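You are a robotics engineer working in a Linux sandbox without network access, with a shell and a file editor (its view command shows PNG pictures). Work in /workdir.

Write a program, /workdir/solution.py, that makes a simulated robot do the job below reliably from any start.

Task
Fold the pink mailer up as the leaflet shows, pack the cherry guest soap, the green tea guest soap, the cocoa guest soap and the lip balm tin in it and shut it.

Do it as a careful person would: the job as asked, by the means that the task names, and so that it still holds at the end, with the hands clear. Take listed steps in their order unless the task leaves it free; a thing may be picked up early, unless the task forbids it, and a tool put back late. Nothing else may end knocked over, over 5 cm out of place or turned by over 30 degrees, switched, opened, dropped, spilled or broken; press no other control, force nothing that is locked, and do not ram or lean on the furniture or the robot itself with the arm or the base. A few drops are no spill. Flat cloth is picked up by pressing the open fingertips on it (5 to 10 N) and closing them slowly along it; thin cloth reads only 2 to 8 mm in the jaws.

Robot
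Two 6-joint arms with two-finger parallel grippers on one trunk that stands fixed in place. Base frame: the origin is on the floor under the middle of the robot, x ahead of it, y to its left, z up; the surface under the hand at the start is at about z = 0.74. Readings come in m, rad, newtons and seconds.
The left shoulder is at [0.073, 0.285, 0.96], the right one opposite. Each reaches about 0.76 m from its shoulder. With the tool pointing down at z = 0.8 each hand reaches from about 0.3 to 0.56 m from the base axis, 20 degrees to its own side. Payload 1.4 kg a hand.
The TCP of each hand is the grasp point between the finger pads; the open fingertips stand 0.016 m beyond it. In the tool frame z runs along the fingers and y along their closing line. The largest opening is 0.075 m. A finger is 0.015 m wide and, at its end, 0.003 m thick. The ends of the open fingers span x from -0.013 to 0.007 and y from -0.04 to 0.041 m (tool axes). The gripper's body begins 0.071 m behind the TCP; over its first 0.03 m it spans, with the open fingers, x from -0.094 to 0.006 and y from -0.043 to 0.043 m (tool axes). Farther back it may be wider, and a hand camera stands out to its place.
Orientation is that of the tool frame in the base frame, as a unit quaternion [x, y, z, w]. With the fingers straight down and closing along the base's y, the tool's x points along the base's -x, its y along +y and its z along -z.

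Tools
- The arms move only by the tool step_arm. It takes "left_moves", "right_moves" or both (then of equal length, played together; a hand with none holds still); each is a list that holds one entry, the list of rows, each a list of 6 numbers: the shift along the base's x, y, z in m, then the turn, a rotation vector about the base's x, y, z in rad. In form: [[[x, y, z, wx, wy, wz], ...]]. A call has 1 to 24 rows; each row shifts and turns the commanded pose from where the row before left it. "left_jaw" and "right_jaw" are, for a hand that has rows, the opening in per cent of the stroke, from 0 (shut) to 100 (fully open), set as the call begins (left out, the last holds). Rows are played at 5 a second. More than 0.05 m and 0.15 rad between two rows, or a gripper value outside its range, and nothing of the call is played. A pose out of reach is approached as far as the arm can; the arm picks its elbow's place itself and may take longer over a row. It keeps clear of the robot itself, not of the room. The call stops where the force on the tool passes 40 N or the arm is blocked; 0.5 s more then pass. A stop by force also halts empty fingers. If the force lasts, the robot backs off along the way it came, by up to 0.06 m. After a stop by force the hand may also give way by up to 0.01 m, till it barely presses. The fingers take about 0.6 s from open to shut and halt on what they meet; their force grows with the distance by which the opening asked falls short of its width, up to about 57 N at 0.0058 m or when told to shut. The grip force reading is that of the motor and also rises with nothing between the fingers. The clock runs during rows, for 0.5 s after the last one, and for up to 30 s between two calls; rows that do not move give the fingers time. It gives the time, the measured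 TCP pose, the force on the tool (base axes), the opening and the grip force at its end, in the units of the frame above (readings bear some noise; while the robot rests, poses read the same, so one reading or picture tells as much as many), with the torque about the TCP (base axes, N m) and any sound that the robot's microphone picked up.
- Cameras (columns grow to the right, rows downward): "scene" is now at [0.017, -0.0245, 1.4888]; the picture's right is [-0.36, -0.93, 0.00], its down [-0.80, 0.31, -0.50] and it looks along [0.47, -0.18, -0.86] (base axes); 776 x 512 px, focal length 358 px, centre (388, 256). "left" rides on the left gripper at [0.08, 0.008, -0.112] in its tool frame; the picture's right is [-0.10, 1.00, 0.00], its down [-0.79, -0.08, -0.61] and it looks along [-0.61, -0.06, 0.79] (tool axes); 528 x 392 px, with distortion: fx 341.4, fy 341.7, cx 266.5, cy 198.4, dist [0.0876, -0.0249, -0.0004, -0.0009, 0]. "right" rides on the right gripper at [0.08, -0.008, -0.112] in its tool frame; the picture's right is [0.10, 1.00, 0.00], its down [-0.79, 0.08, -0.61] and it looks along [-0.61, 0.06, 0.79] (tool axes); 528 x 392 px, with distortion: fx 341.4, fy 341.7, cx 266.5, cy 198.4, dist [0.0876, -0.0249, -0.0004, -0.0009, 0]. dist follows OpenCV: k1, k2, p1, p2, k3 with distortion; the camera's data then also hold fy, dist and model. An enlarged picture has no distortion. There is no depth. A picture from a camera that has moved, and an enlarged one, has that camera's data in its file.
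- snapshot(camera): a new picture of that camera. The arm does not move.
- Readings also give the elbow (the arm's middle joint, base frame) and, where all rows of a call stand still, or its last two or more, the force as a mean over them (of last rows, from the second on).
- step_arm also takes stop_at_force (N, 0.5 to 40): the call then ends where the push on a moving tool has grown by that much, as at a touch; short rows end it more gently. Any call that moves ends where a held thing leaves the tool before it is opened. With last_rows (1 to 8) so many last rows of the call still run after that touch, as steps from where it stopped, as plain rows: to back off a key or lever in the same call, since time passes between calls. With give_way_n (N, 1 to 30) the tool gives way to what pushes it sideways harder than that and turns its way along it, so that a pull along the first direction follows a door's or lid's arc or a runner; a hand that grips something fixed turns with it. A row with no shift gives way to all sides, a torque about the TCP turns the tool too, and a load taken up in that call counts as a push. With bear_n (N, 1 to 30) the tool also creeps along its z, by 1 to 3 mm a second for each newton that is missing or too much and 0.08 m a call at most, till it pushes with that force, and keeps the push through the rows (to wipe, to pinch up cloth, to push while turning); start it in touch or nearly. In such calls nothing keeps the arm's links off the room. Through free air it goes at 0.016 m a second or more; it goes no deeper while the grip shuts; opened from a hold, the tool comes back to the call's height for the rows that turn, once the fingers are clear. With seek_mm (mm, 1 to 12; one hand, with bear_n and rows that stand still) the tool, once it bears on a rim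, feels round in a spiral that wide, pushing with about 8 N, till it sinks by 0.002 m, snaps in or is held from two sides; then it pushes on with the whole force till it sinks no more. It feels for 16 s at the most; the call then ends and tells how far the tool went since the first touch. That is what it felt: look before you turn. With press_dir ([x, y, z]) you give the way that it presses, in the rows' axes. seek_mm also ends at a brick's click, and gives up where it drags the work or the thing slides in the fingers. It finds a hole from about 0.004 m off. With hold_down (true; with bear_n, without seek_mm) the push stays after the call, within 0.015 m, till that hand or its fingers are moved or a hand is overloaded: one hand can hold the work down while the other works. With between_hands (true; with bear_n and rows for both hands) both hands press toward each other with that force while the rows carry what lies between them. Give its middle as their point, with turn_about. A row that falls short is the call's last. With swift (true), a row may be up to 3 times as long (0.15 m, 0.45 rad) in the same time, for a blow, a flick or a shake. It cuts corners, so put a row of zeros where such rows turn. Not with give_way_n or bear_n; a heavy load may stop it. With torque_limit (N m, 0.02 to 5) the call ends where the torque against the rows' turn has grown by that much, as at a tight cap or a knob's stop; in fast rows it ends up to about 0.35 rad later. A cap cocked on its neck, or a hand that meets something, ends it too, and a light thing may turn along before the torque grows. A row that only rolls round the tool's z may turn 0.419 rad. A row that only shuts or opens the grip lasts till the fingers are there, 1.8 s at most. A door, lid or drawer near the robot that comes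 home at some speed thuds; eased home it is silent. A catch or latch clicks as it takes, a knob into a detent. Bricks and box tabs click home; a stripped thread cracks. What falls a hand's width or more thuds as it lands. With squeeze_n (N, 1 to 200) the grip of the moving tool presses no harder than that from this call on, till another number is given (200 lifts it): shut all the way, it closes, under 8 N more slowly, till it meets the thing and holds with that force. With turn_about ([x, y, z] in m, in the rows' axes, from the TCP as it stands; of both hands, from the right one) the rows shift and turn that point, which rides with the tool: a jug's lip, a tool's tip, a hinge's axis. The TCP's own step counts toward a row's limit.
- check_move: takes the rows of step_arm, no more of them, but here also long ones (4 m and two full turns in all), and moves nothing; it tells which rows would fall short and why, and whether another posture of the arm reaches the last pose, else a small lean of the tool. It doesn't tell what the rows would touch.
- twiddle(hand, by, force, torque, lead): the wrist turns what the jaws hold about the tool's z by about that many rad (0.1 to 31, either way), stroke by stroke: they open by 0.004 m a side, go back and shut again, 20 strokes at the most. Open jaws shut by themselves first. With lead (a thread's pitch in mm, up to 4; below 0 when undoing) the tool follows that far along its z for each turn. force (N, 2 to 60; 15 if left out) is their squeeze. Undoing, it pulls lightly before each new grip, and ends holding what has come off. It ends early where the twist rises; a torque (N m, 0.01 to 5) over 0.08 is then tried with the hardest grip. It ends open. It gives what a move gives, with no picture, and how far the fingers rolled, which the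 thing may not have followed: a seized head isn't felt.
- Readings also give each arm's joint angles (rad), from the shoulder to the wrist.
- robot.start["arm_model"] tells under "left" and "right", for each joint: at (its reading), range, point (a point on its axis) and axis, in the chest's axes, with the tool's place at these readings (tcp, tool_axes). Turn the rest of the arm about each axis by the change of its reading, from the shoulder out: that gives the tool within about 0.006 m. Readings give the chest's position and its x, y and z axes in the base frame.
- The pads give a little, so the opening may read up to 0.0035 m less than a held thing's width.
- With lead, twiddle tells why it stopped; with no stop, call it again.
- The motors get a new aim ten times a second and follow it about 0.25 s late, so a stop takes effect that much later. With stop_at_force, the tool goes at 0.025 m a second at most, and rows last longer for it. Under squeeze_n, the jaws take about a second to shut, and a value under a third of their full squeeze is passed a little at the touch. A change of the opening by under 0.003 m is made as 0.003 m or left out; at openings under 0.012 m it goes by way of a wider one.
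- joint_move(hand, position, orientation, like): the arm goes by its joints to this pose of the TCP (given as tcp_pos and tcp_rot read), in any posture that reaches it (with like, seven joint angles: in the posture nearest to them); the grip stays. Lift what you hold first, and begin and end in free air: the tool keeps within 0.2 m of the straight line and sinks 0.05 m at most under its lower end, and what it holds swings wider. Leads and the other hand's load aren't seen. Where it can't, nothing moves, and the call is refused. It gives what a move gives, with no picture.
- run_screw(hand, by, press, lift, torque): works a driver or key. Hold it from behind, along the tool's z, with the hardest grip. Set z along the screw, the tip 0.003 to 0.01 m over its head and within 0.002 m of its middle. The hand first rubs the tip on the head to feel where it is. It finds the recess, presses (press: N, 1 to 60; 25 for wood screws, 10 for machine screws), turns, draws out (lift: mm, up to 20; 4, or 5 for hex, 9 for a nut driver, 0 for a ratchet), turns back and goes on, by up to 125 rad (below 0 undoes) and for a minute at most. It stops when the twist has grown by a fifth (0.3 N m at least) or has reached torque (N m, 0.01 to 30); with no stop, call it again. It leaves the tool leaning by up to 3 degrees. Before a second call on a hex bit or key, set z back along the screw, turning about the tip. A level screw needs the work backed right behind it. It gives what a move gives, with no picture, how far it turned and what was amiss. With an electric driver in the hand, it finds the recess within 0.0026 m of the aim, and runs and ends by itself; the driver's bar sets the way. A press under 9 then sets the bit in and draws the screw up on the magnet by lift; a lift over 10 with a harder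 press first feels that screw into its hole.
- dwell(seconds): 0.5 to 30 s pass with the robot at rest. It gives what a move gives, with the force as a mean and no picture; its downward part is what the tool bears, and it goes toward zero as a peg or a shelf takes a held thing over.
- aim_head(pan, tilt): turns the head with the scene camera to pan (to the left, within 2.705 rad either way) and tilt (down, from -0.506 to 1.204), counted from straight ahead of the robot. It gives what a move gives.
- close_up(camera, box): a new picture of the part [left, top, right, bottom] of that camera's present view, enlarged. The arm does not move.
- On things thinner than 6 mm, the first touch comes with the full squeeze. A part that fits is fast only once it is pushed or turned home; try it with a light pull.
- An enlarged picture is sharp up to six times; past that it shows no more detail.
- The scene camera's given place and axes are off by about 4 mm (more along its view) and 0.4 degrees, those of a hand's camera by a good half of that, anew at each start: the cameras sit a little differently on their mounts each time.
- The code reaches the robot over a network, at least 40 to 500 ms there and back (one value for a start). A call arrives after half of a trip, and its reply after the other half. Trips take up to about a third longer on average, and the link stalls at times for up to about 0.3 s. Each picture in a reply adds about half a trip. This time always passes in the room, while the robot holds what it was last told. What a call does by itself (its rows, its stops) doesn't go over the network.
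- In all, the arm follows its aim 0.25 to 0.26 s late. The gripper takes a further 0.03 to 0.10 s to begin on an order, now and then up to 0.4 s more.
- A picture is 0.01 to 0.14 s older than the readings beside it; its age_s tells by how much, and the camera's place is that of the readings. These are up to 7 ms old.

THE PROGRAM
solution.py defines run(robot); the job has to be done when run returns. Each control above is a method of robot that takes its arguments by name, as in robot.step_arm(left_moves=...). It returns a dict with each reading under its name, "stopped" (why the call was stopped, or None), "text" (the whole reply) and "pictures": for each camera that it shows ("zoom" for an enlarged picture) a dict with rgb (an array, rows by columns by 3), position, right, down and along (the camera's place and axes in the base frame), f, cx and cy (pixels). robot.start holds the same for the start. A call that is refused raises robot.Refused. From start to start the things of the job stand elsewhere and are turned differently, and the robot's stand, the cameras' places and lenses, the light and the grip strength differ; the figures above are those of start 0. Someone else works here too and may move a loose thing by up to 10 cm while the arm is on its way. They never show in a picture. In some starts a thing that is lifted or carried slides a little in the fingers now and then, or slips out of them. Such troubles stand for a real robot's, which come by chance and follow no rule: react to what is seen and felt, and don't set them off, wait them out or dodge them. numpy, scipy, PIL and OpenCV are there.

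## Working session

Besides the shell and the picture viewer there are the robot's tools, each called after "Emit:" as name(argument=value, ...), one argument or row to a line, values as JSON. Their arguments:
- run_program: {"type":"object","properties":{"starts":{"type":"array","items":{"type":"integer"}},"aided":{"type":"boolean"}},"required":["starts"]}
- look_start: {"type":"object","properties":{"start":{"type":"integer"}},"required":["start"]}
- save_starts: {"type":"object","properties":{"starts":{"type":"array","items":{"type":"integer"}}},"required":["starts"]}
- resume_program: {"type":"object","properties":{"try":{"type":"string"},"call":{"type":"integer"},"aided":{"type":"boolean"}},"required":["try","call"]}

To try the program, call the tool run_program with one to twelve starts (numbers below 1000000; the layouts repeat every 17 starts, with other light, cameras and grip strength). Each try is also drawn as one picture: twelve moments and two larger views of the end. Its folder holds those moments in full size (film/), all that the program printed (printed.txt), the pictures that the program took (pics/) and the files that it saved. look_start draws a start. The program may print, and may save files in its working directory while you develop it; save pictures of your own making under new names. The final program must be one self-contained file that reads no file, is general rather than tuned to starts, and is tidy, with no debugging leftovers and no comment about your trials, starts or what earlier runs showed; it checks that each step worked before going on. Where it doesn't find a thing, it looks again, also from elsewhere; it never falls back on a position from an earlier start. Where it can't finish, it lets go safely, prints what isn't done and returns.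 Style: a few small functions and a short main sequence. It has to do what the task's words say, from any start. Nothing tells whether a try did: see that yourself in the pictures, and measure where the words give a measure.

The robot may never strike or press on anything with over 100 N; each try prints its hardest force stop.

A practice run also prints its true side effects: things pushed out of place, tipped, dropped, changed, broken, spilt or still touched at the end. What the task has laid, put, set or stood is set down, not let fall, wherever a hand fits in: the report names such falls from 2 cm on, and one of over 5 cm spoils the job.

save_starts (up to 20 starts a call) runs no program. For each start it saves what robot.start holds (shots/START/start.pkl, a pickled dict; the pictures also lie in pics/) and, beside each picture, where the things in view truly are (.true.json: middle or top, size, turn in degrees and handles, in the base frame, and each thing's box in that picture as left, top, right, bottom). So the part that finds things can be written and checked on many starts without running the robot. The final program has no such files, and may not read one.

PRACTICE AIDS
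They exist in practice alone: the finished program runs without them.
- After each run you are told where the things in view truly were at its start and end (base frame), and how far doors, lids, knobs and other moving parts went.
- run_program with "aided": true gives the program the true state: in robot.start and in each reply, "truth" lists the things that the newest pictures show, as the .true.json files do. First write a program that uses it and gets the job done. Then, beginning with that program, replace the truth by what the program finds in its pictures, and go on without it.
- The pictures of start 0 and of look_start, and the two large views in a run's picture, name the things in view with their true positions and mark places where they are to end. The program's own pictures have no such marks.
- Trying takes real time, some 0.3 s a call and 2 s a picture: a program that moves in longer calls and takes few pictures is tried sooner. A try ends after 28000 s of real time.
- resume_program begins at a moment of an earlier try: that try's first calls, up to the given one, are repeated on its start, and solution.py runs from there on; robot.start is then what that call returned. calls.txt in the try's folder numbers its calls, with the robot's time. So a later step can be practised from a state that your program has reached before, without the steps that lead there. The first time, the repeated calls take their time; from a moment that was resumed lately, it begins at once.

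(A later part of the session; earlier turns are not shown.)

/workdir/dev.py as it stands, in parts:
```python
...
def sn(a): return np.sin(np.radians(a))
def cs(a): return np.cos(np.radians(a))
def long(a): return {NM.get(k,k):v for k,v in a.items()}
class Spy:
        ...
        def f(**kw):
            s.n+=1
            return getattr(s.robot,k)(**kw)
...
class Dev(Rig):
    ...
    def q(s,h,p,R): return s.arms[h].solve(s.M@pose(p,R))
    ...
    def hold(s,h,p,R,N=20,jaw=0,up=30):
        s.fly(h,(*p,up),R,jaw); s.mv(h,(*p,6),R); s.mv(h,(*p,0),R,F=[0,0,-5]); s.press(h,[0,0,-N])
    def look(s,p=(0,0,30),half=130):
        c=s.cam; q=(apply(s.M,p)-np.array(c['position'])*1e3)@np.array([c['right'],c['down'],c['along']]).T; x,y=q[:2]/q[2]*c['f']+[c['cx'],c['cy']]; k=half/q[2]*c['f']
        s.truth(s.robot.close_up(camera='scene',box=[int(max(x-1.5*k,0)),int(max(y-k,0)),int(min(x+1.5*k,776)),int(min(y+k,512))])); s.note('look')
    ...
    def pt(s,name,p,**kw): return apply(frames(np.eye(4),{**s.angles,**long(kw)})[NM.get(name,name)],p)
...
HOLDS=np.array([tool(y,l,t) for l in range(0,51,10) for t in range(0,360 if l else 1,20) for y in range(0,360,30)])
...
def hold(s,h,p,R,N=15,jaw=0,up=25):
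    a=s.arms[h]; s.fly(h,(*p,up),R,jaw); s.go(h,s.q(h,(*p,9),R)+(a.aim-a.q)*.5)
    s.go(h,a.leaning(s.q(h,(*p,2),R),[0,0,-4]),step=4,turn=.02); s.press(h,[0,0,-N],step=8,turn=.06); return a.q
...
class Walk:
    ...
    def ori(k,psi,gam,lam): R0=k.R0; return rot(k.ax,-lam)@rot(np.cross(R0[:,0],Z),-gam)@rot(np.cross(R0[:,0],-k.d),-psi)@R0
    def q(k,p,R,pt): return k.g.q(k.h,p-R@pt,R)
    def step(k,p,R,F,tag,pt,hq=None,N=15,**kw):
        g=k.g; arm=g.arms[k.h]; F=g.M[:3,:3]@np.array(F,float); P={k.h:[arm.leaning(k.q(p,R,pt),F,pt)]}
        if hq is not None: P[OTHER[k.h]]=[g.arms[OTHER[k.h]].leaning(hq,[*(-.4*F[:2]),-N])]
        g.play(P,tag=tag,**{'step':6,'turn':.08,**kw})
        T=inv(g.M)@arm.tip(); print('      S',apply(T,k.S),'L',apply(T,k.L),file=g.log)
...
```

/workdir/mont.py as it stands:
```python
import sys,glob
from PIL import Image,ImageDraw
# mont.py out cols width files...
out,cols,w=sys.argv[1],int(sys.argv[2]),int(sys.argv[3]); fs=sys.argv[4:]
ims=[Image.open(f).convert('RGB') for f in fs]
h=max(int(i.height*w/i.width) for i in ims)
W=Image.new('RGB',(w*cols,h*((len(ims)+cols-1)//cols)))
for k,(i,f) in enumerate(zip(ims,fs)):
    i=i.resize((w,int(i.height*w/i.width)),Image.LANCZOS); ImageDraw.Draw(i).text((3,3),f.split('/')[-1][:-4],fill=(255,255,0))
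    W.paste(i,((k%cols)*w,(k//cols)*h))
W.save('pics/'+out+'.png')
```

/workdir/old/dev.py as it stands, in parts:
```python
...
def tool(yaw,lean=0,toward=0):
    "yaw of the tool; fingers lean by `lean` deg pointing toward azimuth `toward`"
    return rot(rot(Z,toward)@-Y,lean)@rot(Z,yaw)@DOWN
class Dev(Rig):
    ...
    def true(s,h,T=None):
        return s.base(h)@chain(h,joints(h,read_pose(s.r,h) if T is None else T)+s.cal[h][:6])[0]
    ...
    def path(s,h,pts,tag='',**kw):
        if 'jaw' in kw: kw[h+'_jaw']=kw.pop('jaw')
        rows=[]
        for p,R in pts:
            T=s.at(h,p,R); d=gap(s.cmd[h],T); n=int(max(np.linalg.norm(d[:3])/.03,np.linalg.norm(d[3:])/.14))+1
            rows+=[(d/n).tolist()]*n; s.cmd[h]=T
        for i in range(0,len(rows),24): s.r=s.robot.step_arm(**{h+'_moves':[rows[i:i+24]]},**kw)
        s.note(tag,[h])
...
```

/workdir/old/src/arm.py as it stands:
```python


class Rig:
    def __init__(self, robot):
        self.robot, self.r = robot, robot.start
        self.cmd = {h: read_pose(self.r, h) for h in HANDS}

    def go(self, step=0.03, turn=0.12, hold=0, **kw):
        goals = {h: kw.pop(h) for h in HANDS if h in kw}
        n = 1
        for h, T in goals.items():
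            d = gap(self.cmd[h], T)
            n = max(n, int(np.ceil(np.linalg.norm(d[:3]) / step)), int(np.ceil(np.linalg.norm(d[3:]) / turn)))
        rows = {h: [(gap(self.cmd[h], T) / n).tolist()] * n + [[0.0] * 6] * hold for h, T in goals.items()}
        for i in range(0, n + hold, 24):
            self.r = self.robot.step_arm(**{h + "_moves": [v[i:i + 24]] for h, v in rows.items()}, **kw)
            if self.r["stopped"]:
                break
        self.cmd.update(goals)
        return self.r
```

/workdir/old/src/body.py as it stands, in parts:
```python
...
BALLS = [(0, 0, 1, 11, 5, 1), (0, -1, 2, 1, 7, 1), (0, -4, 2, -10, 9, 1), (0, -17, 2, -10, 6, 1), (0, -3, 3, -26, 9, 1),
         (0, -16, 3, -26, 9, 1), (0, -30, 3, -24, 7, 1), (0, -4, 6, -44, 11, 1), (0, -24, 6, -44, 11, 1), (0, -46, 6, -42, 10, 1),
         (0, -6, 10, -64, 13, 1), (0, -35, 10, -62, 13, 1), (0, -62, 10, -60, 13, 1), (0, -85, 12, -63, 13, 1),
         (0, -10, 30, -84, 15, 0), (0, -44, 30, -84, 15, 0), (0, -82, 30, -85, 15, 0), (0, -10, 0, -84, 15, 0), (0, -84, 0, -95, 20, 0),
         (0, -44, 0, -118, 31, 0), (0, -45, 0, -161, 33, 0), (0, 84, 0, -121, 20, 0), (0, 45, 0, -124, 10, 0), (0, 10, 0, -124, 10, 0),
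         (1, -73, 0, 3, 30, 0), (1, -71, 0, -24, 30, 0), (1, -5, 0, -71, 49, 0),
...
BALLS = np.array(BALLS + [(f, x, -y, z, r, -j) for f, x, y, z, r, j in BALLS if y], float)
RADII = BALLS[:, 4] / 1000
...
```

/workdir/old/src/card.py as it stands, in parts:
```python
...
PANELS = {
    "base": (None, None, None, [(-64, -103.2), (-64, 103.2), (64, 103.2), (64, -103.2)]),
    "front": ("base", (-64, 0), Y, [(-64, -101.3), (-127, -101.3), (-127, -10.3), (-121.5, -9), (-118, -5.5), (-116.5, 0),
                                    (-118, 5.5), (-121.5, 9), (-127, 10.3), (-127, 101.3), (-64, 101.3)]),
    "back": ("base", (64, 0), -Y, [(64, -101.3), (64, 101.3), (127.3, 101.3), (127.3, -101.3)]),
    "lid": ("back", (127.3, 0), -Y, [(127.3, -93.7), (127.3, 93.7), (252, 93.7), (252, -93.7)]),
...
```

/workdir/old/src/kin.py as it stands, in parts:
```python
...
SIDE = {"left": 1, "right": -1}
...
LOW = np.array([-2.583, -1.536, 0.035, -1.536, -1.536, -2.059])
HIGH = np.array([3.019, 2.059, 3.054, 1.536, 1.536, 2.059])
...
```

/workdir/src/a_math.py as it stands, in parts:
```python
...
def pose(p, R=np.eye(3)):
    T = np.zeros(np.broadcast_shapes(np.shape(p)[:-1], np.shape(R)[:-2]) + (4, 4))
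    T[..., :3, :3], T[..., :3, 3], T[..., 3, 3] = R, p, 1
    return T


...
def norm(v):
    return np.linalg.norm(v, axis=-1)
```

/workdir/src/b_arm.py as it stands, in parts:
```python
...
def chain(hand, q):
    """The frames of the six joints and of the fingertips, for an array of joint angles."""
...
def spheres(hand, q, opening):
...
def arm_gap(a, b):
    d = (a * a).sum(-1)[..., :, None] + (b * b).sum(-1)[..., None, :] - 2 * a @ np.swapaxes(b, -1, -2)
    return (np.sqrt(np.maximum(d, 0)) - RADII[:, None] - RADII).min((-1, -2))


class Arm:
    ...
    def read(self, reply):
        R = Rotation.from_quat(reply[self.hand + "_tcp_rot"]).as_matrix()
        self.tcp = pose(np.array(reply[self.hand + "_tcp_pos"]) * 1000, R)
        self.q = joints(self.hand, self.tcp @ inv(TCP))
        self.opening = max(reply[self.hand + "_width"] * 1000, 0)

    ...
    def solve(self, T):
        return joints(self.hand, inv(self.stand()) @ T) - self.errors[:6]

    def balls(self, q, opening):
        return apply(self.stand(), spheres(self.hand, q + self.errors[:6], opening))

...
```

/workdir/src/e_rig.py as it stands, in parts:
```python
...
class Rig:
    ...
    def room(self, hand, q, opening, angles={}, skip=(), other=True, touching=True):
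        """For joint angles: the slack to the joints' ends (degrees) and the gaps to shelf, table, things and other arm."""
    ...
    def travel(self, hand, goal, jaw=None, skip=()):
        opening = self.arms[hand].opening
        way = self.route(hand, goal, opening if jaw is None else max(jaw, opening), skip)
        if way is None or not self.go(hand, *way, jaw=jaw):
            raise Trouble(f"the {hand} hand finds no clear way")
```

```bash
cd /workdir && cat src/e_rig.py dev.py solution.py last.sh
```

```text
class Trouble(Exception):
    pass


def tool(yaw, lean=0, toward=0):
    """Fingers down, turned by yaw, then leaned to point toward that azimuth (degrees)."""
    return rot(rot(Z, toward) @ -Y, lean) @ rot(Z, yaw) @ DOWN


ANY_WAY = np.array([tool(yaw, lean, toward) for lean in range(0, 91, 10) for toward in range(0, 360 if lean else 1, 20)
                    for yaw in range(0, 360, 15)])
MARGINS = np.array([6, 10, 8, 6, 12])


class Rig:
    """The robot with what is known of its surroundings, and the ways to move among them."""

    def __init__(self, robot):
        self.robot, self.reply = robot, robot.start
        self.arms = {hand: Arm(hand, robot.start) for hand in SIDE}
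        self.M, self.angles, self.clutter = None, {}, {}
        self.random = np.random.default_rng(0)

    def solids(self, angles={}, skip=()):
        parts = frames(self.M, {**self.angles, **angles}) if self.M is not None else {}
        return [PRISMS[name] @ inv(T) for name, T in parts.items() if name not in skip] + \
               [planes for name, planes in self.clutter.items() if name not in skip]

    def room(self, hand, q, opening, angles={}, skip=(), other=True, touching=True):
        """For joint angles: the slack to the joints' ends (degrees) and the gaps to shelf, table, things and other arm."""
        arm, mate = self.arms[hand], self.arms[OTHER[hand]]
        read, true = spheres(hand, q, opening), arm.balls(q, opening)
        use = ~AT_TIP if touching else RADII > 0
        gaps = [np.degrees(np.minimum(q - LOW, HIGH - q).min(-1)), np.minimum(shelf_gap(read), shelf_gap(true) + 5),
                (true[..., 2] - RADII)[..., use].min(-1) - TABLE, np.full(q.shape[:-1], 99.0), np.full(q.shape[:-1], 99.0)]
        if solids := self.solids(angles, skip):
            gaps[3] = solid_gap(true[..., use, :], RADII[use], solids)
        if other:
            gaps[4] = np.minimum(arm_gap(read, spheres(mate.hand, mate.aim, mate.opening)),
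                                 arm_gap(true, mate.balls(mate.q, mate.opening)) + 5)
        return np.stack(gaps, -1)

    def play(self, paths, step=30.0, turn=0.12, rest=0, **options):
        """Leads each given hand through its list of joint angles; returns whether all went as told."""
        rows = {}
        for hand, path in paths.items():
            arm, poses = self.arms[hand], []
            for a, b in zip([arm.aim] + list(path), path):
                fine = chain(hand, np.linspace(a, b, 9))[6] @ TCP
                d = np.array([gap(A, B) for A, B in zip(fine, fine[1:])])
                count = int(8 * max(norm(d[:, :3]).max() / step, norm(d[:, 3:]).max() / turn)) + 1
                poses += list(chain(hand, np.linspace(a, b, count + 1)[1:])[6] @ TCP)
            poses = [chain(hand, arm.aim)[6] @ TCP] + poses
            rows[hand] = [(gap(A, B) * [0.001, 0.001, 0.001, 1, 1, 1]).tolist() for A, B in zip(poses, poses[1:])]
            arm.aim = path[-1]
        count = max(map(len, rows.values())) + rest
        for i in range(0, count, 24):
            moves = {hand + "_moves": [(r + [[0.0] * 6] * count)[i:min(i + 24, count)]] for hand, r in rows.items()}
            self.reply = self.robot.step_arm(**moves, **options)
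            for arm in self.arms.values():
                arm.read(self.reply)
            if self.reply["stopped"] or any("out of reach" in key for key in self.reply):
                for arm in self.arms.values():
                    arm.aim = arm.q
                return False
        return True

    def go(self, hand, *path, jaw=None, **options):
        if jaw is not None:
            options[hand + "_jaw"] = float(np.clip(jaw / 0.75, 0, 100))
        return self.play({hand: path or [self.arms[hand].aim]}, **options)

    def route(self, hand, goal, opening, skip=()):
        """A clear way through joint space, by growing a tree from either end and then cutting corners."""
        start = self.arms[hand].aim
        ends = self.room(hand, np.array([start, goal]), opening, skip=skip, touching=False)
        weights = np.array([4, 4, 3, 2, 2, 1])

        def clear(a, b):
            q = np.linspace(a, b, int(norm((b - a) * weights) / 0.1) + 2)
            need = MARGINS * [1, 1.5, 3, 3, 2]
            for end, at in zip(ends, (start, goal)):
                need = np.minimum(need, end - 1 + 12 * norm((q - at) * weights)[:, None])
            return (self.room(hand, q, opening, skip=skip, touching=False) >= need).all()

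        trees, way = [[[start]], [[goal]]], [start, goal] if clear(start, goal) else None
        for k in range(600):
            if way:
                break
            mine, theirs = trees[k % 2], trees[1 - k % 2]
            to = np.clip(start + self.random.random() * (goal - start) + self.random.normal(0, 0.2 + k / 600, 6), LOW, HIGH)
            branch = min(mine, key=lambda b: norm((b[-1] - to) * weights))
            to = branch[-1] + (to - branch[-1]) * min(1, self.random.uniform(0.3, 1.5) / norm((to - branch[-1]) * weights))
            if clear(branch[-1], to):
                mine.append(branch + [to])
                near = min(theirs, key=lambda b: norm((b[-1] - to) * weights))
                if clear(to, near[-1]):
                    way = (mine[-1] + near[::-1])[::1 - 2 * (k % 2)]
        if not way:
            return None
        short = [0]
        while short[-1] < len(way) - 1:
            i = short[-1]
            short.append(next(j for j in range(len(way) - 1, i, -1) if j == i + 1 or clear(way[i], way[j])))
        return [way[i] for i in short[1:]]

    def travel(self, hand, goal, jaw=None, skip=()):
        opening = self.arms[hand].opening
        way = self.route(hand, goal, opening if jaw is None else max(jaw, opening), skip)
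        if way is None or not self.go(hand, *way, jaw=jaw):
            raise Trouble(f"the {hand} hand finds no clear way")
import glob,pickle,os,copy,time
for _f in sorted(glob.glob('/workdir/src/*.py')): exec(compile(open(_f).read(),_f,'exec'))
np.set_printoptions(precision=1,suppress=True,linewidth=200)
NM={'F':'front','B':'back','LID':'lid','T':'tuck','lo':'left outer','lt':'left top','li':'left inner','ro':'right outer','rt':'right top','ri':'right inner','lfe':'left front ear','rfe':'right front ear','lbe':'left back ear','rbe':'right back ear','lw':'left wing','rw':'right wing'}
SN={v:k for k,v in NM.items()}
def tname(n):
    n=n[12:].replace(' wall','').replace('lid wing','wing'); return 'tuck' if 'tuck' in n else n
def sn(a): return np.sin(np.radians(a))
def cs(a): return np.cos(np.radians(a))
def long(a): return {NM.get(k,k):v for k,v in a.items()}
class Spy:
    def __init__(s,robot,n): s.robot,s.n,s.start,s.Refused=robot,n,robot.start,robot.Refused
    def __getattr__(s,k):
        def f(**kw):
            s.n+=1
            return getattr(s.robot,k)(**kw)
        return f
class Dev(Rig):
    def __init__(s,robot,start,resume=None):
        Rig.__init__(s,Spy(robot,resume[1] if resume else 0)); s.log=open('log.txt','w'); s.states={}; s.last=None
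        cal=pickle.load(open(f'/workdir/cal_{start}.pkl','rb'))
        for h in SIDE: e=cal[h][:17].copy(); e[12:15]*=1e3; s.arms[h].errors=e
        if resume:
            st=pickle.load(open(f'/workdir/runs/{resume[0]}/states.pkl','rb')); s.states={k:v for k,v in st.items() if k<=resume[1]}
            arms,s.M,s.cam,s.angles,s.clutter=copy.deepcopy(s.states[max(s.states)])
            for h in SIDE: s.arms[h].__dict__.update(arms[h])
        else: s.cam={k:v for k,v in robot.start['pictures']['scene'].items() if k!='rgb'}
        s.truth(robot.start)
    def truth(s,r):
        s.seen={}
        for t in r.get('truth') or []:
            if t['name']=='pink mailer': s.M=pose([*np.array(t['centre'][:2])*1e3,740],rot(Z,t['yaw']+90)); s.mt=(t['centre'],t['yaw'],t['tilt'])
            elif 'now' in t: s.seen[tname(t['name'])]=t['now']
            elif 'board' in t['name']: s.clutter[t['name']]=prism([(-40,-100),(40,-100),(40,100),(-40,100)],0,26)@inv(pose([*np.array(t['centre'][:2])*1e3,740],rot(Z,t['yaw'])))
        s.changed={k:v for k,v in s.seen.items() if abs(v-s.angles.get(k,0))>.4}
        s.angles.update(s.changed)
    def at(s,h): return (inv(s.M)@s.arms[h].tip())[:3,3]
    def note(s,tag='',hands=()):
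        o=f"{s.robot.n} {tag} "+' '.join(f"{h[0]}{s.at(h)} P{s.arms[h].push()@s.M[:3,:3]}"+(f" w{s.arms[h].opening:.1f}/{s.reply[h+'_finger_force']:.0f}" if s.arms[h].opening>1 else '') for h in hands)
        o+=' '+' '.join(f'{SN.get(k,k)}={v:g}' for k,v in s.changed.items())
        if s.last!=getattr(s,'mt',None): o+=f' M{s.mt}'; s.last=s.mt
        if hands:
            if s.reply['stopped']: o+=f" STOP {s.reply['stopped'][:260]}"
            for k,v in s.reply.items():
                if 'sound' in k or 'micro' in k or 'reach' in k or 'heard' in k: o+=f' [{k}: {v}]'
        print(o,file=s.log,flush=True)
        s.states[s.robot.n]=copy.deepcopy(({h:vars(a) for h,a in s.arms.items()},s.M,s.cam,s.angles,s.clutter)); pickle.dump(s.states,open('states.pkl','wb'))
    def play(s,paths,tag='',**kw):
        ok=Rig.play(s,paths,**kw); s.truth(s.reply); s.note(tag,list(paths))
        if any('out of reach' in k for k in s.reply): raise Exception('reach')
        return ok
    def q(s,h,p,R): return s.arms[h].solve(s.M@pose(p,R))
    def mv(s,h,p,R,tag='',F=(0,0,0),**kw):
        return s.go(h,s.arms[h].leaning(s.q(h,p,R),s.M[:3,:3]@F),tag=tag,**kw)
    def fly(s,h,p,R,jaw=None): s.travel(h,s.q(h,p,R),jaw)
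    def press(s,h,F,tag='press',q=None,**kw):
        a=s.arms[h]; s.go(h,a.leaning(a.q if q is None else q,s.M[:3,:3]@F),tag=tag,**kw)
    def servo(s,h,p,R,tag='',n=1,cap=12,**kw):
        a=s.arms[h]
        for i in range(n):
            s.go(h,s.q(h,p,R)+(a.aim-a.q)*(1 if i else .9),tag=tag,**kw)
            if norm(a.push())>cap: return False
            if norm(s.at(h)-p)<1.5: break
        return True
    def hold(s,h,p,R,N=20,jaw=0,up=30):
        s.fly(h,(*p,up),R,jaw); s.mv(h,(*p,6),R); s.mv(h,(*p,0),R,F=[0,0,-5]); s.press(h,[0,0,-N])
    def look(s,p=(0,0,30),half=130):
        c=s.cam; q=(apply(s.M,p)-np.array(c['position'])*1e3)@np.array([c['right'],c['down'],c['along']]).T; x,y=q[:2]/q[2]*c['f']+[c['cx'],c['cy']]; k=half/q[2]*c['f']
        s.truth(s.robot.close_up(camera='scene',box=[int(max(x-1.5*k,0)),int(max(y-k,0)),int(min(x+1.5*k,776)),int(min(y+k,512))])); s.note('look')
    def snap(s,c='scene'): s.truth(s.robot.snapshot(camera=c)); s.note('snap')
    def pt(s,name,p,**kw): return apply(frames(np.eye(4),{**s.angles,**long(kw)})[NM.get(name,name)],p)
    def pick(s,h,keys,pref=None,opening=0,other=True,skip=(),cands=None):
        "keys: (tip, angles[, turn])"
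        R=ANY_WAY if cands is None else np.array(cands)
        sc=np.zeros(len(R)) if pref is None else pref(R)
        idx=np.nonzero(sc>-50)[0]; m=np.full((len(idx),5),999.)
        for k in keys:
            P=k[0](R[idx]) if callable(k[0]) else k[0]
            m=np.minimum(m,s.room(h,s.q(h,P,(k[2] if len(k)>2 else np.eye(3))@R[idx]),opening,long(k[1]),[NM.get(k,k) for k in skip],other))
        v=np.minimum(m/[12,25,15,12,30],1).min(1)*10+sc[idx]+np.minimum(m/[30,50,30,30,60],1).sum(1)*.3
        i=v.argmax(); B=R[idx[i]]
        print('   pick',h,f'lean {np.degrees(np.arccos(-B[2,2])):.0f} toward {np.degrees(np.arctan2(B[1,2],B[0,2])):.0f} x-az {np.degrees(np.arctan2(B[1,0],B[0,0])):.0f}',m[i],file=s.log,flush=True)
        return B
    def pinch(s,h,A,d,R0,tilt,w=63,N=22,S=12,look=False,slide=8):
        "A: tip place of inner finger (2d), d: unit direction toward the edge"
        d=np.array([*d,0.]); ax=np.cross(d,Z); A=np.array([*A,3.]); arm=s.arms[h]
        def at(a,w,dz=0): Rt=rot(ax,a); return A+Rt@d*w/2+[0,0,dz],Rt@R0
        s.fly(h,*at(-2.5,w,30),jaw=75); s.servo(h,*at(-2.5,w,10),n=3)
        s.mv(h,*at(-2.5,w,0),F=[0,0,-6]); s.mv(h,*at(-2.5,w,0),F=[0,0,-N])
        s.go(h,jaw=w-slide,rest=3,squeeze_n=200); s.go(h,jaw=0,rest=4,squeeze_n=S)
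        w2=arm.opening; A=A+d*(w-w2-2); side=np.sign(R0[:,1]@d)
        for a in np.linspace(0,tilt,4)[1:]:
            s.go(h,arm.leaning(s.q(h,*at(a,w2+2)),[0,0,-N],[0,-side*w2/2,0],s.M[:3,:3]@ax*150),tag=f'tilt{a:.0f}',turn=.1)
        if look: s.look(at(0,w)[0],90)
        s.mv(h,*at(tilt,w2,3),'open',jaw=75,rest=2); 
        p,R=at(tilt,w2,10); s.mv(h,p-R[:,2]*25,R,'off')
TWO=[rot(Z,y)@rot(Y,l)@DOWN for y in range(0,360,15) for l in range(-50,51,10)]

def drag(s,h,P,R,goal,N=8):
    s.hold(h,P,R,N=N,jaw=75); a=s.arms[h]; T=a.tip(); D=goal@inv(s.M); d=gap(s.M,goal); way=[]
    for f in np.linspace(0,1,5)[1:]:
        Mi=pose(s.M[:3,3]+f*d[:3],spin(f*d[3:])@s.M[:3,:3]); way.append(a.leaning(a.solve(Mi@inv(s.M)@T),np.r_[d[:2]/norm(d[:2])*N*.45*(f<1),-N]))
    s.go(h,*way,tag='drag',step=15)
def arc(s,h,hold,R,panel,P,angs,Rad,T,N,ff=.5,tag='',off=np.zeros(3),**kw):
    a=s.arms[h]; b=s.arms[OTHER[h]]; name=NM.get(panel,panel); par,at,ax,_=PANELS[name]; A=[];B=[]
    for an,r,t in zip(angs,np.broadcast_to(Rad,len(angs)),np.broadcast_to(T,len(angs))):
        p=s.pt(panel,P,**{panel:an}); c=s.pt(par,[*at,1.5]); w=frames(np.eye(4),s.angles)[par][:3,:3]@ax
        rad=p-c; rad-=w*(rad@w); rad/=norm(rad); F=s.M[:3,:3]@(-r*rad+t*np.cross(w,rad))
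        A.append(a.leaning(s.q(h,p+off,R),F,R.T@-off)); B.append(b.leaning(hold,[*(-ff*F[:2]),-N]))
    return s.play({h:A,OTHER[h]:B},tag=tag or f'arc{angs[-1]}',**kw)
Dev.drag=drag; Dev.arc=arc

def pinch(s,h,E,d,R0,tilt,N,S,Rp,L=63,M=250,steps=(10,20,30,38),inset=8):
    "E: point on the edge (2d), d: outward unit direction"
    d=np.array([*d,0.]); ax=np.cross(d,Z); arm=s.arms[h]; side=np.sign(R0[:,1]@d); W=s.M[:3,:3]; name=None
    A=np.array([*E,3.])-d*(L+inset)
    def at(a,w,dz=0): Rt=rot(ax,a); return A+Rt@d*w/2+[0,0,dz],Rt@R0
    s.fly(h,*at(-2.5,75,25),jaw=75); s.servo(h,*at(-2.5,75,9),n=3)
    s.go(h,arm.leaning(s.q(h,*at(-2.5,75)),[0,0,-6],[0,-side*18,0]))
    w=L+inset
    s.go(h,arm.leaning(s.q(h,*at(-2.5,w)),[0,0,-N],[0,-side*24,0]),arm.leaning(s.q(h,*at(-2.5,w)),[0,0,-N]-W@d*Rp,[0,-side*30,0]),rest=1)
    s.go(h,jaw=0,rest=5,squeeze_n=S,tag=f'N{N} S{S} R{Rp}')
    for a in steps:
        s.go(h,arm.leaning(s.q(h,*at(a,w)),[0,0,-N]-W@d*Rp,[0,-side*w/2,0],W@ax*M*min(1,a/25)),tag=f'tilt{a:.0f}',turn=.06)
        if arm.opening<40: break
    s.go(h,s.q(h,*at(a,w,3)),jaw=75,rest=1); p,R=at(a,w,10); s.mv(h,p-R[:,2]*20,R,'off')
Dev.pinch=pinch

HOLDS=np.array([tool(y,l,t) for l in range(0,51,10) for t in range(0,360 if l else 1,20) for y in range(0,360,30)])
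def holder(s,h,spots,keys,N=15,skip=(),opening=0):
    "keys: (q of the other arm, its opening, angles)"
    a=s.arms[h]; b=s.arms[OTHER[h]]
    P=np.array([(*p[:2],3.) for p in spots]); cost=np.repeat([p[2] if len(p)>2 else 0 for p in spots],len(HOLDS))
    T=pose(P[:,None],HOLDS[None]).reshape(-1,4,4); q=a.solve(s.M@T)
    fr=chain(h,q); lag=N*np.maximum(*[abs(np.cross(ax,fr[6][:,:3,3]-fr[k][:,:3,3])[:,2]) for k,ax in ((3,fr[3][:,:3,1]),(4,fr[4][:,:3,0]))])/1e4
    ok=(np.minimum(q-LOW,HIGH-q).min(1)>.12)&(lag<.14); T,q,lag,cost=T[ok],q[ok],lag[ok],cost[ok]
    m=np.full((len(q),5),999.); B=a.balls(q,opening)
    for qo,op,ang in keys:
        m=np.minimum(m,s.room(h,q,opening,long(ang),skip,False)); m[:,4]=np.minimum(m[:,4],arm_gap(B,b.balls(qo,op)))
    v=np.minimum(m/[15,25,12,10,35],1).min(1)*10+np.minimum(m/[30,50,30,30,60],1).sum(1)*.3-lag*5-cost
    i=v.argmax(); R=T[i,:3,:3]
    print('   holder',h,T[i,:2,3],f'lean {np.degrees(np.arccos(-R[2,2])):.0f} toward {np.degrees(np.arctan2(R[1,2],R[0,2])):.0f} lag {lag[i]:.2f}',m[i],file=s.log,flush=True)
    return T[i,:2,3],R
def hold(s,h,p,R,N=15,jaw=0,up=25):
    a=s.arms[h]; s.fly(h,(*p,up),R,jaw); s.go(h,s.q(h,(*p,9),R)+(a.aim-a.q)*.5)
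    s.go(h,a.leaning(s.q(h,(*p,2),R),[0,0,-4]),step=4,turn=.02); s.press(h,[0,0,-N],step=8,turn=.06); return a.q
Dev.holder=holder; Dev.hold=hold

class Walk:
    def __init__(k,g,h,E,d,R0,w=40):
        k.g,k.h,k.E,k.d,k.R0,k.w=g,h,np.array([*E,1.]),np.array([*d,0.]),R0,w; side=np.sign(R0[:,1]@k.d)
        k.S=np.array([6,side*w/2,0]); k.L=np.array([-6,side*w/2,0]); k.ax=np.cross(k.d,Z)
    def ori(k,psi,gam,lam): R0=k.R0; return rot(k.ax,-lam)@rot(np.cross(R0[:,0],Z),-gam)@rot(np.cross(R0[:,0],-k.d),-psi)@R0
    def q(k,p,R,pt): return k.g.q(k.h,p-R@pt,R)
    def step(k,p,R,F,tag,pt,hq=None,N=15,**kw):
        g=k.g; arm=g.arms[k.h]; F=g.M[:3,:3]@np.array(F,float); P={k.h:[arm.leaning(k.q(p,R,pt),F,pt)]}
        if hq is not None: P[OTHER[k.h]]=[g.arms[OTHER[k.h]].leaning(hq,[*(-.4*F[:2]),-N])]
        g.play(P,tag=tag,**{'step':6,'turn':.08,**kw})
        T=inv(g.M)@arm.tip(); print('      S',apply(T,k.S),'L',apply(T,k.L),file=g.log)
    def run(k,Rad=4,lift=10,lam=32,hq=None,N=15,gam=25):
        g,h,E,d,L=k.g,k.h,k.E,k.d,k.L; arm=g.arms[h]; R=k.ori(7,0,6)
        g.servo(h,E+d*8+[0,0,10]-R@L,R,n=2)
        g.go(h,arm.leaning(k.q(E+d*6-Z,R,L),[0,0,-3],L),step=4,turn=.02)
        k.step(E-Z,R,-d*Rad-2*Z,'butt',L,hq,N,rest=1)
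        k.step(E+lift*Z,R,-d*Rad+.5*Z,'lift',L,hq,N)
        k.step(E+lift*Z,k.ori(7,gam,6),-d*Rad+.5*Z,'roll',L,hq,N)
        k.step(E+(lift-3)*Z,k.ori(0,gam,lam),-d*Rad+.5*Z,'lean',L,hq,N)
exec(open('/workdir/dev.py').read())
def run(robot):
    g=Dev(robot,14); h='right'; o='left'
    k=Walk(g,h,(-127,-30),(-1,0),tool(90),w=20); E=k.E
    keys=[(k.q(E,k.ori(7,0,6),k.L),k.w,{}),(k.q(E,k.ori(0,25,20),k.L),k.w,{}),(k.q(g.pt('F',E,F=110),k.ori(0,25,20),k.L),k.w,{'F':110})]
    print([g.room(h,q[0],k.w,other=False,skip=PANELS) for q in keys],file=g.log)
    P,H=g.holder(o,[(u,v,abs(v-E[1])/30) for u in (0,25,50) for v in (-30,0,20,40,60,80)],keys,N=17)
    hq=g.hold(o,P,H,N=17)
    g.travel(h,k.q(E+k.d*8+[0,0,30],k.ori(7,0,6),k.L),jaw=k.w)
    k.run(5,9,20,hq,17)
    g.look((-127,-25,10),50)
    R=k.ori(0,25,20)
    for a in (15,25,40,60,85,112):
        T=4*min(1,a/25); H_=T/sn(min(a+22,90))
        k.step(g.pt('F',E,F=a)+[0,0,-8 if a<50 else -12],R,[H_*cs(22),0,H_*sn(22)] if a<70 else [T*sn(a),0,T*cs(a)],f'a{a}',k.S,hq,17,step=12)
    g.look((-64,-25,30),90)
d=$(ls -d runs/* | sort | tail -1); echo $d; cat $d/log.txt; f=$(ls $d/pics/*zoom*.png 2>/dev/null | grep -v /000_); [ -n "$f" ] && python3 mont.py m ${1:-2} ${2:-600} $f
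```

View /workdir/start0/pics/000_scene.png

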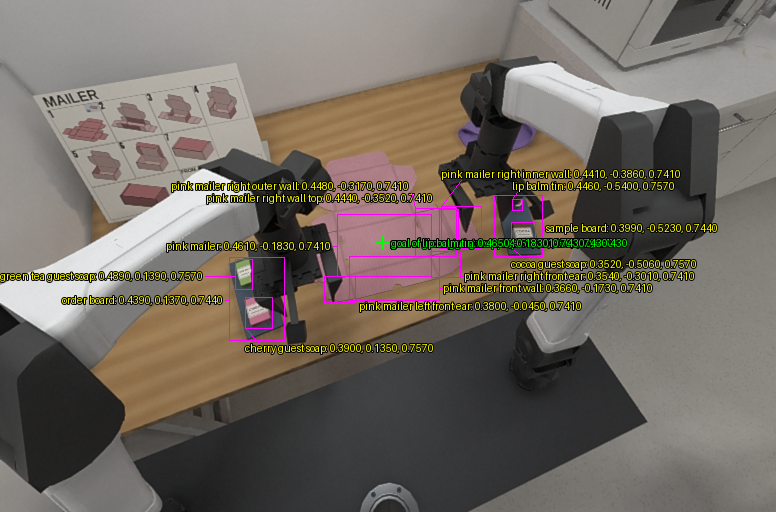

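```bash
cd /workdir && cat runs/036_start14/log.txt; cat runs/035_start14/log.txt; cat runs/034_start14/log.txt; python3 -c "
import json
for t in json.load(open('start0/pics/000_scene.true.json')) if __import__('os').path.exists('start0/pics/000_scene.true.json') else []: print(t)
" | head -30; ls shots/14 shots/14/pics
```

```text
[array([ 57.8,  33.2,  33.4, 194.4,  99. ]), array([ 25. ,   6.7,  25.6, 130.8,  99. ]), array([ 38.4,  92.3,  85.4, 143.1,  99. ])]
   holder left [50.  0.] lean 40 toward -80 lag 0.12 [ 15.3 182.9  27.3  18.6  35.1]
1  l[46.7 -0.5 26.7] P[-0.1  0.4  1.6]  M([0.412, -0.109, 0.741], -109.0, 0)
2  l[53.2 -0.4 14.5] P[ 0.2 -0.4 -0.3] 
3  l[48.5  1.2  5.2] P[ 0.6 -0.7 -4.5] 
4 press l[45.5  2.3  1.3] P[ -0.1   0.2 -16.1] 
5  r[-125.2  -48.5   28.2] P[0. 0. 0.] w20.1/0  [right hand out of reach, approached as far as the arm can: row 19 (row 19: the arm would meet the other arm; short by 0.009 m and 0.07 rad)]
17  l[ -6.6 222.8  16.1] P[ 0.3  0.1 -0.3] w40.0/0  M([0.412, -0.109, 0.741], -109.0, 0)
18  l[ -8.8 223.6  12.6] P[0.3 0.1 0.3] w40.0/0 
19  l[ -8.8 223.1   0.7] P[-0.2 -0.3 -1.5] w40.0/0 
20 butt l[ -9.  212.4   1.8] P[-0.2 -3.2 -1.3] w40.4/1 
      S [-12.5 232.8  -0.9] L [ -0.6 231.4  -0.7]
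21 lift l[ -9.7 212.5   6. ] P[-0.1 -2.9  2.5] w40.4/2 lo=1.6
      S [-13.2 233.    3.5] L [ -1.3 231.5   3.6]
22 roll l[ -7.8 211.7   7.5] P[ 1.  -3.2 -1.1] w40.4/2 li=3.9 lt=3.6 lo=0.4
      S [-10.8 232.    3.5] L [  0.1 231.1   8.6]
23 lean l[ -6.3 213.3  25. ] P[ 0.3 -2.7  1.2] w40.2/1 lo=4.2
      S [-11.5 229.1  12.2] L [ -0.6 231.6  16.6]
24 look  
25 under l[ -1.6 207.5  18. ] P[ 0.8 -3.3 -1. ] w40.0/1 li=3.1 lo=5.2
      S [ -7.  223.    5.1] L [  3.9 225.7   9.3]
26 look  
27 out l[ -7.8 231.5  26.5] P[-0.1  0.2 -0.7] w40.0/0 li=1.2 lt=1.2 lo=0.5
      S [-11.5 251.9  24.2] L [  0.4 250.6  24.4]
[array([ 14.1, 198.9,  33.5, 401.8,  99. ]), array([-430.2,  132.7,  222.3,  509.4,   99. ]), array([ 59.3, 166.5,  26.8, 451.6,  99. ])]
1  l[  3.9 221.1  45.2] P[0.  0.2 2.5] w40.0/0  M([0.412, -0.109, 0.741], -109.0, 0)
   holder right [0. 0.] lean 10 toward 100 lag 0.01 [ 45.2 164.   35.7  32.7  99. ]
2  r[ 4.  -1.1 31.7] P[-0.1  0.6 -2.4] 
3  r[ 0.8  0.6 12.2] P[-0.   0.6 -2.8] 
4  r[-1.9 -3.7  1.9] P[ 0.1  0.3 -3.9] 
5 press r[-2.5 -4.3  1. ] P[ -0.1  -0.  -14.4] 
6  l[  1.4 221.7  16.1] P[ 0.  -0.1 -1.7] w40.0/0 
7  l[  2.3 221.7  13.6] P[-0.1 -0.2 -3. ] w40.0/0 
8  l[  0.5 220.8   0.8] P[-0.3 -0.1 -1.1] w40.0/0 
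9 butt l[  0.6 211.4   1.4] P[-0.1 -3.5 -2.1] w40.4/2 
      S [ -5.4 231.3  -1.1] L [  6.6 231.3  -1.1]
10 lift l[  0.2 211.6   5.2] P[-0.2 -3.1  1.4] w40.4/2 lo=1.2
      S [ -5.8 231.4   2.8] L [  6.2 231.4   2.7]
11 roll l[  0.3 211.5   5.4] P[-0.2 -3.1  1.2] w40.4/2 
      S [ -5.7 231.4   3. ] L [  6.3 231.3   2.9]
12 lean l[ -0.2 214.6  24.4] P[ 0.4 -2.7  1. ] w40.2/1 li=2 lt=2.3 lo=3.9
      S [ -6.3 231.6  13.9] L [  5.7 231.6  13.9]
13 look  
14 under l[  0.3 214.3  11.9] P[-0.4 -4.8 -1.9] w40.4/2 li=0.4 lt=0.3 lo=0
      S [ -5.5 231.3   1.3] L [  6.5 231.3   1.5]
15 look  
16 out l[ -4.6 231.2  14.1] P[0.3 0.3 2.3] w40.0/0 
      S [-10.7 251.1  12. ] L [  1.3 251.1  11.7]
17  l[ 14.9 223.8  29.1] P[-0.2 -0.1 -0.6] w40.0/0 
18  l[  8.3 223.8  11.3] P[-0.1 -0.1 -0.3] w40.0/0 
19  l[ 11.3 223.7   0.7] P[-0.1 -0.4 -3.1] w40.0/0 
20 butt l[ 10.8 212.8   1.8] P[-0.2 -3.5 -1.2] w40.4/2 
      S [  1.4 231.3  -0.5] L [ 13.2 233.4  -0.7]
21 lift l[ 10.5 213.    6.4] P[-0.4 -3.2  1.7] w40.4/2 lo=1.6
      S [  1.1 231.5   4.2] L [ 12.9 233.6   4. ]
23 roll l[-18.5 194.9 140.7] P[0. 0. 0.] w40.0/0 lo=0.2 [left hand out of reach, approached as far as the arm can: row 1 (row 1: joint 4 at its end (1 is at the shoulder); short by 0.006 m and 0.017 rad)]
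shots/14:
pics
start.pkl

shots/14/pics:
000_left.json
000_left.png
000_left.true.json
000_right.json
000_right.png
000_right.true.json
000_scene.json
000_scene.png
000_scene.true.json
```

```bash
cd /workdir && cat runs/036_start14/calls.txt | cut -c1-200; cat > /tmp/t1.py <<'E'
exec(open('/workdir/dev.py').read())
st=pickle.load(open('/workdir/runs/036_start14/states.pkl','rb'))
for n in (4,5):
    a,M,*_=st[n]
    for k in ('q','aim'):
        A=spheres('left',a['left'][k],0); B=spheres('right',a['right'][k],20)
        d=norm(A[:,None]-B[None])-RADII[:,None]-RADII
        i,j=np.unravel_index(d.argmin(),d.shape); print(n,k,d.min(),BALLS[i],BALLS[j],A[i],B[j])
a4=st[4][0];a5=st[5][0]
A=spheres('left',a4['left']['aim'],0); B=spheres('right',a5['right']['q'],20)
d=norm(A[:,None]-B[None])-RADII[:,None]-RADII
i,j=np.unravel_index(d.argmin(),d.shape); print(d.min(),BALLS[i],BALLS[j],A[i],B[j])
print(np.degrees(a4['left']['aim']),np.degrees(a4['left']['q']),np.degrees(a5['right']['q']))
print(a4['left']['errors'],a4['right']['errors'])
E
python3 /tmp/t1.py
```

```text
1 3.6 s step_arm
2 4.5 s step_arm
3 6.9 s step_arm
4 9.9 s step_arm
5 14.4 s step_arm
4 q 121.77630615234375 [  3. -71.   0.  51.  30.   0.] [  6. -85.  12. -79.  13.   1.] [524.4 -84.7 961.9] [ 453.1 -222.9 1016.2]
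4 aim 160.9643096923828 [ 3. -5.  0.  4. 49.  0.] [  6. -85.  12. -79.  13.   1.] [458.4 -29.  906. ] [ 453.  -222.7 1016.2]
5 q 9.318328857421875 [  2. -60.   0. 195.  38.   0.] [  3. -71.   0.  51.  30.   0.] [ 424.5   -1.7 1003.7] [359.1 -22.9 968.4]
5 aim 9.318328857421875 [  2. -60.   0. 195.  38.   0.] [  3. -71.   0.  51.  30.   0.] [ 424.5   -1.7 1003.7] [359.1 -22.9 968.4]
-6.624732971191406 [  2. -60.   0. 135.  37.   0.] [  3. -71.   0.  51.  30.   0.] [386.4  30.5 975.5] [359.1 -22.9 968.4]
[ 39.5  79.4  47.6  46.1 -26.3 -35. ] [ 39.6  72.7  44.1  40.4 -33.1 -34.1] [ 42.8  29.5 115.5  38.2  -0.7 -18.7]
[-0.  -0.   0.   0.  -0.   0.  -0.  -0.   0.   0.  -0.   0.   2.7  0.9 -4.7  0.  -0. ] [ 0.  -0.   0.  -0.1  0.1  0.   0.  -0.  -0.   0.   0.   0.  -5.9 -0.9  0.7 -0.  -0. ]
```

```bash
cd /workdir && ls runs/036_start14 runs/036_start14/film; cat fitcol2.py | head -60
```

```text
runs/036_start14:
calls.txt
film
film.png
log.txt
pics
printed.txt
solution.py
states.pkl

runs/036_start14/film:
00_0s.png
01_0s.png
02_7s.png
03_7s.png
04_7s.png
05_7s.png
06_14s.png
07_14s.png
08_14s.png
09_14s.png
10_14s.png
11_14s.png
exec(open('fitcol.py').read().split("d=dist(S[:,1:5]); print('init'")[0])
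A,B,J=A[K],B[K],J[K]
def run(S0,label):
    S0=np.array(S0,float); fr=S0[:,0].astype(int); n=len(S0); P=S0[:,1:5].copy()
    RA,pA,RB,pB=A[:,fr][...,:3,:3],A[:,fr][...,:3,3]*1e3,B[:,fr][...,:3,:3],B[:,fr][...,:3,3]*1e3
    def ev(x):
        P=x.reshape(n,4); a=np.einsum('nsij,sj->nsi',RA,P[:,:3])+pA; b=np.einsum('nsij,sj->nsi',RB,P[:,:3])+pB
        V=a[:,:,None]-b[:,None]; L=np.linalg.norm(V,axis=-1); D=(L-P[:,3][:,None]-P[:,3]).reshape(len(a),-1); k=D.argmin(1); i,j=k//n,k%n; m=np.arange(len(a))
        u=V[m,i,j]/L[m,i,j][:,None]; G=np.zeros((len(a),n,4)); G[m,i,:3]+=np.einsum('ni,nij->nj',u,RA[m,i]); G[m,j,:3]-=np.einsum('ni,nij->nj',u,RB[m,j]); G[m,i,3]-=1; G[m,j,3]-=1
        return D[m,k],G.reshape(len(a),-1),i,j
    x0=P.ravel()
    r=least_squares(lambda x:np.r_[ev(x)[0],(x-x0)/10],x0,lambda x:np.vstack([ev(x)[1],np.eye(4*n)/10]),loss='soft_l1',f_scale=2,max_nfev=80)
    d,_,i,j=ev(r.x); print(label,np.percentile(d,[0,2,10,50,90,98,100])); print('  ',np.c_[fr,r.x.reshape(n,4),np.bincount(np.r_[i,j],minlength=n)].round().astype(int).tolist()); return d,i,j
arm=[(1,-50,0,0,42),(1,-35,0,-35,40),(1,0,0,-75,48),(2,0,0,-55,42),(2,0,0,-110,42),(0,-44,0,-115,42),(0,-44,0,-160,42)]
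body=[(0,x,y,-85,28) for x in(-15,-73) for y in(-25,25)]
fin=[(0,0,0,10,14),(0,-12,0,-22,25)]+[(0,x,y,-58,25) for x in(-12,-45,-80) for y in(-10,10)]
cam=[(0,80,0,-115,30),(0,35,0,-120,20)]
if __name__=='__main__':
  run(arm,'arm');run(arm+body,'arm body');run(arm+body+cam,'arm body cam');run(arm+body+fin,'arm body fin');run(arm+body+fin+cam,'all')
```

```bash
cd /workdir && python3 - <<'E'
s=open('dev.py').read()
a=s.index("def holder(s,h,spots"); b=s.index("def hold(s,h,p,R,N=15")
s=s[:a]+'''def lean_many(h,q,F):
    fr=chain(h,q); sg=SIDE[h]
    J=np.stack([np.cross(f[:,:3,:3]@ax,fr[6][:,:3,3]-f[:,:3,3]) for f,ax in zip(fr,(-sg*Z,Y,Y,Y,-sg*X,-sg*Z))],1)
    return J@np.array(F,float)/STIFFNESS
def holder(s,h,spots,keys,N=15,skip=(),opening=0):
    "keys: (q of the other arm, its opening, angles)"
    a=s.arms[h]; b=s.arms[OTHER[h]]; t0=time.time()
    P=np.array([(*p[:2],3.) for p in spots]); cost=np.repeat([p[2] if len(p)>2 else 0 for p in spots],len(HOLDS))
    T=pose(P[:,None],HOLDS[None]).reshape(-1,4,4); q=a.solve(s.M@T)
    dq=lean_many(h,q,[0,0,-N]); lag=abs(dq[:,3:5]).max(1)
    ok=(np.minimum(q-LOW,HIGH-q).min(1)>.12)&(np.minimum(q+dq-LOW,HIGH-q-dq).min(1)>.08)&(lag<.135); T,q,dq,lag,cost=T[ok],q[ok],dq[ok],lag[ok],cost[ok]
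    m=np.full((len(q),5),999.); B=a.balls(q,opening); C=spheres(h,q+dq,opening)
    for qo,op,ang in keys:
        m=np.minimum(m,s.room(h,q,opening,long(ang),skip,False)); m[:,4]=np.minimum(m[:,4],np.minimum(arm_gap(B,b.balls(qo,op))+5,arm_gap(C,spheres(b.hand,qo,op))))
    v=np.minimum(m/[15,25,12,10,35],1).min(1)*10+np.minimum(m/[30,50,30,30,60],1).sum(1)*.3-lag*5-cost
    i=v.argmax(); R=T[i,:3,:3]
    print('   holder',h,T[i,:2,3],f'lean {np.degrees(np.arccos(-R[2,2])):.0f} toward {np.degrees(np.arctan2(R[1,2],R[0,2])):.0f} lag {lag[i]:.2f}',m[i],f'{time.time()-t0:.1f}s',file=s.log,flush=True)
    return T[i,:2,3],R
'''+s[b:]
s+='''
class Fake:
    Refused=Exception
    def __init__(s,n):
        s.start=pickle.load(open(f'/workdir/shots/{n}/start.pkl','rb'))
        import json; j=json.load(open(f'/workdir/shots/{n}/pics/000_scene.true.json')); s.start['truth']=j if isinstance(j,list) else j.get('things',j)
def offline(n):
    import sys; os.makedirs('/tmp/off',exist_ok=True); os.chdir('/tmp/off')
    g=Dev(Fake(n),14); g.log=sys.stdout
    for a in g.arms.values(): a.errors[:]=0
    return g
'''
open('dev.py','w').write(s)
E
python3 -c "
import json;j=json.load(open('shots/14/pics/000_scene.true.json'));print(type(j), j if isinstance(j,dict) and len(str(j))<600 else str(j)[:900])"
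cat > /tmp/t2.py <<'E'
exec(open('/workdir/dev.py').read())
g=offline(14)
for h in SIDE:
  o=OTHER[h]
  for v0 in (30,60,90):
    k=Walk(g,h,(-127,SIDE[h]*v0),(-1,0),tool(-90*SIDE[h]),w=20); E=k.E
    keys=[(k.q(E,k.ori(7,0,6),k.L),k.w,{}),(k.q(E,k.ori(0,25,20),k.L),k.w,{}),(k.q(g.pt('F',E,F=110),k.ori(0,25,20),k.L),k.w,{'F':110})]
    print(h,v0,np.min([g.room(h,q[0],k.w,other=False,skip=PANELS) for q in keys],0))
    P,H=g.holder(o,[(u,v,abs(v-E[1])/30) for u in (0,25,50) for v in range(-80,81,20)],keys,N=15)
E
python3 /tmp/t2.py
```

```text
<class 'dict'> {'time_s': 0.0, 'things': [{'name': 'pink mailer', 'centre': [0.412, -0.109, 0.741], 'size': [0.206, 0.128, 0.003], 'yaw': -109.0, 'tilt': 0, 'foot_top_z': [0.74, 0.743], 'box': [347, 317, 484, 387]}, {'name': 'cherry guest soap', 'centre': [0.509, 0.232, 0.757], 'size': [0.042, 0.062, 0.018], 'yaw': 64.0, 'tilt': 0, 'foot_top_z': [0.748, 0.766], 'box': [333, 257, 369, 273]}, {'name': 'pink mailer inside', 'top': [0.416, -0.11, 0.743], 'size': [0.162, 0.101], 'yaw': -109.0}, {'name': 'green tea guest soap', 'centre': [0.419, 0.276, 0.757], 'size': [0.042, 0.062, 0.018], 'yaw': 64.0, 'tilt': 0, 'foot_top_z': [0.748, 0.766], 'box': [274, 258, 311, 275]}, {'name': 'cocoa guest soap', 'centre': [0.371, -0.4, 0.757], 'size': [0.042, 0.062, 0.018], 'yaw': -90.0, 'tilt': 0, 'foot_top_z': [0.748, 0.766], 'box': [505, 420, 589, 475]}, {'name': 'lip balm tin', 'centre': [0.471, -0.4, 0.757], 'size
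left 30 [ 49.4  30.4  25.6 233.4  99. ]
   holder right [50. 20.] lean 20 toward 100 lag 0.06 [ 51.9 185.7  33.6  30.6  44.3] 1.4s
left 60 [ 46.1  40.2  25.6 261.1  99. ]
   holder right [50. 60.] lean 20 toward 100 lag 0.06 [ 43.4 198.7  33.6  30.6  40.6] 1.1s
left 90 [ 42.6  49.9  25.6 288.9  99. ]
   holder right [50. 80.] lean 20 toward 100 lag 0.06 [ 37.  205.2  33.6  30.6  46.2] 1.1s
right 30 [ 22.8   1.7  25.6 130.8  99. ]
   holder left [50. 40.] lean 40 toward -80 lag 0.12 [ 21.1 198.4  27.3  24.3  36. ] 0.3s
right 60 [ 16.3  -6.6  25.6 107.6  99. ]
   holder left [50. 20.] lean 40 toward -80 lag 0.11 [ 31.3 195.4  27.7  24.7  36.7] 0.3s
right 90 [ 10.  -13.6  25.6 111.1  99. ]
   holder left [25.  0.] lean 30 toward -60 lag 0.10 [ 31.9 134.2  29.8  26.8  40.2] 0.3s
```

```bash
cd /workdir && cat > solution.py <<'E'
exec(open('/workdir/dev.py').read())
def run(robot):
    g=Dev(robot,14); h='left'; o='right'
    k=Walk(g,h,(-127,50),(-1,0),tool(-90),w=20); E=k.E
    keys=[(k.q(E,k.ori(7,0,6),k.L),k.w,{}),(k.q(E,k.ori(0,25,28),k.L),k.w,{}),(k.q(g.pt('F',E,F=110),k.ori(0,25,20),k.L),k.w,{'F':110})]
    print([g.room(h,q[0],k.w,other=False,skip=PANELS) for q in keys],file=g.log)
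    P,H=g.holder(o,[(u,v,abs(v-E[1])/15) for u in (0,25,45) for v in (10,30,50,70)],keys,N=18)
    hq=g.hold(o,P,H,N=18)
    g.travel(h,k.q(E+k.d*8+[0,0,30],k.ori(7,0,6),k.L),jaw=k.w)
    k.run(5,9,28,hq,18)
    g.look((-127,50,10),50)
    R=k.ori(0,25,28)
    for a in (15,25,40,60,85,112):
        T=4*min(1,a/25); H_=T/sn(min(a+28+15,90))
        k.step(g.pt('F',E,F=a)+[0,0,-8 if a<50 else -12],R,[H_*cs(43),0,H_*sn(43)] if a<70 else [T*sn(a),0,T*cs(a)],f'a{a}',k.S,hq,18,step=12)
    g.look((-64,25,30),90)
E
```

```text
(no output)
```

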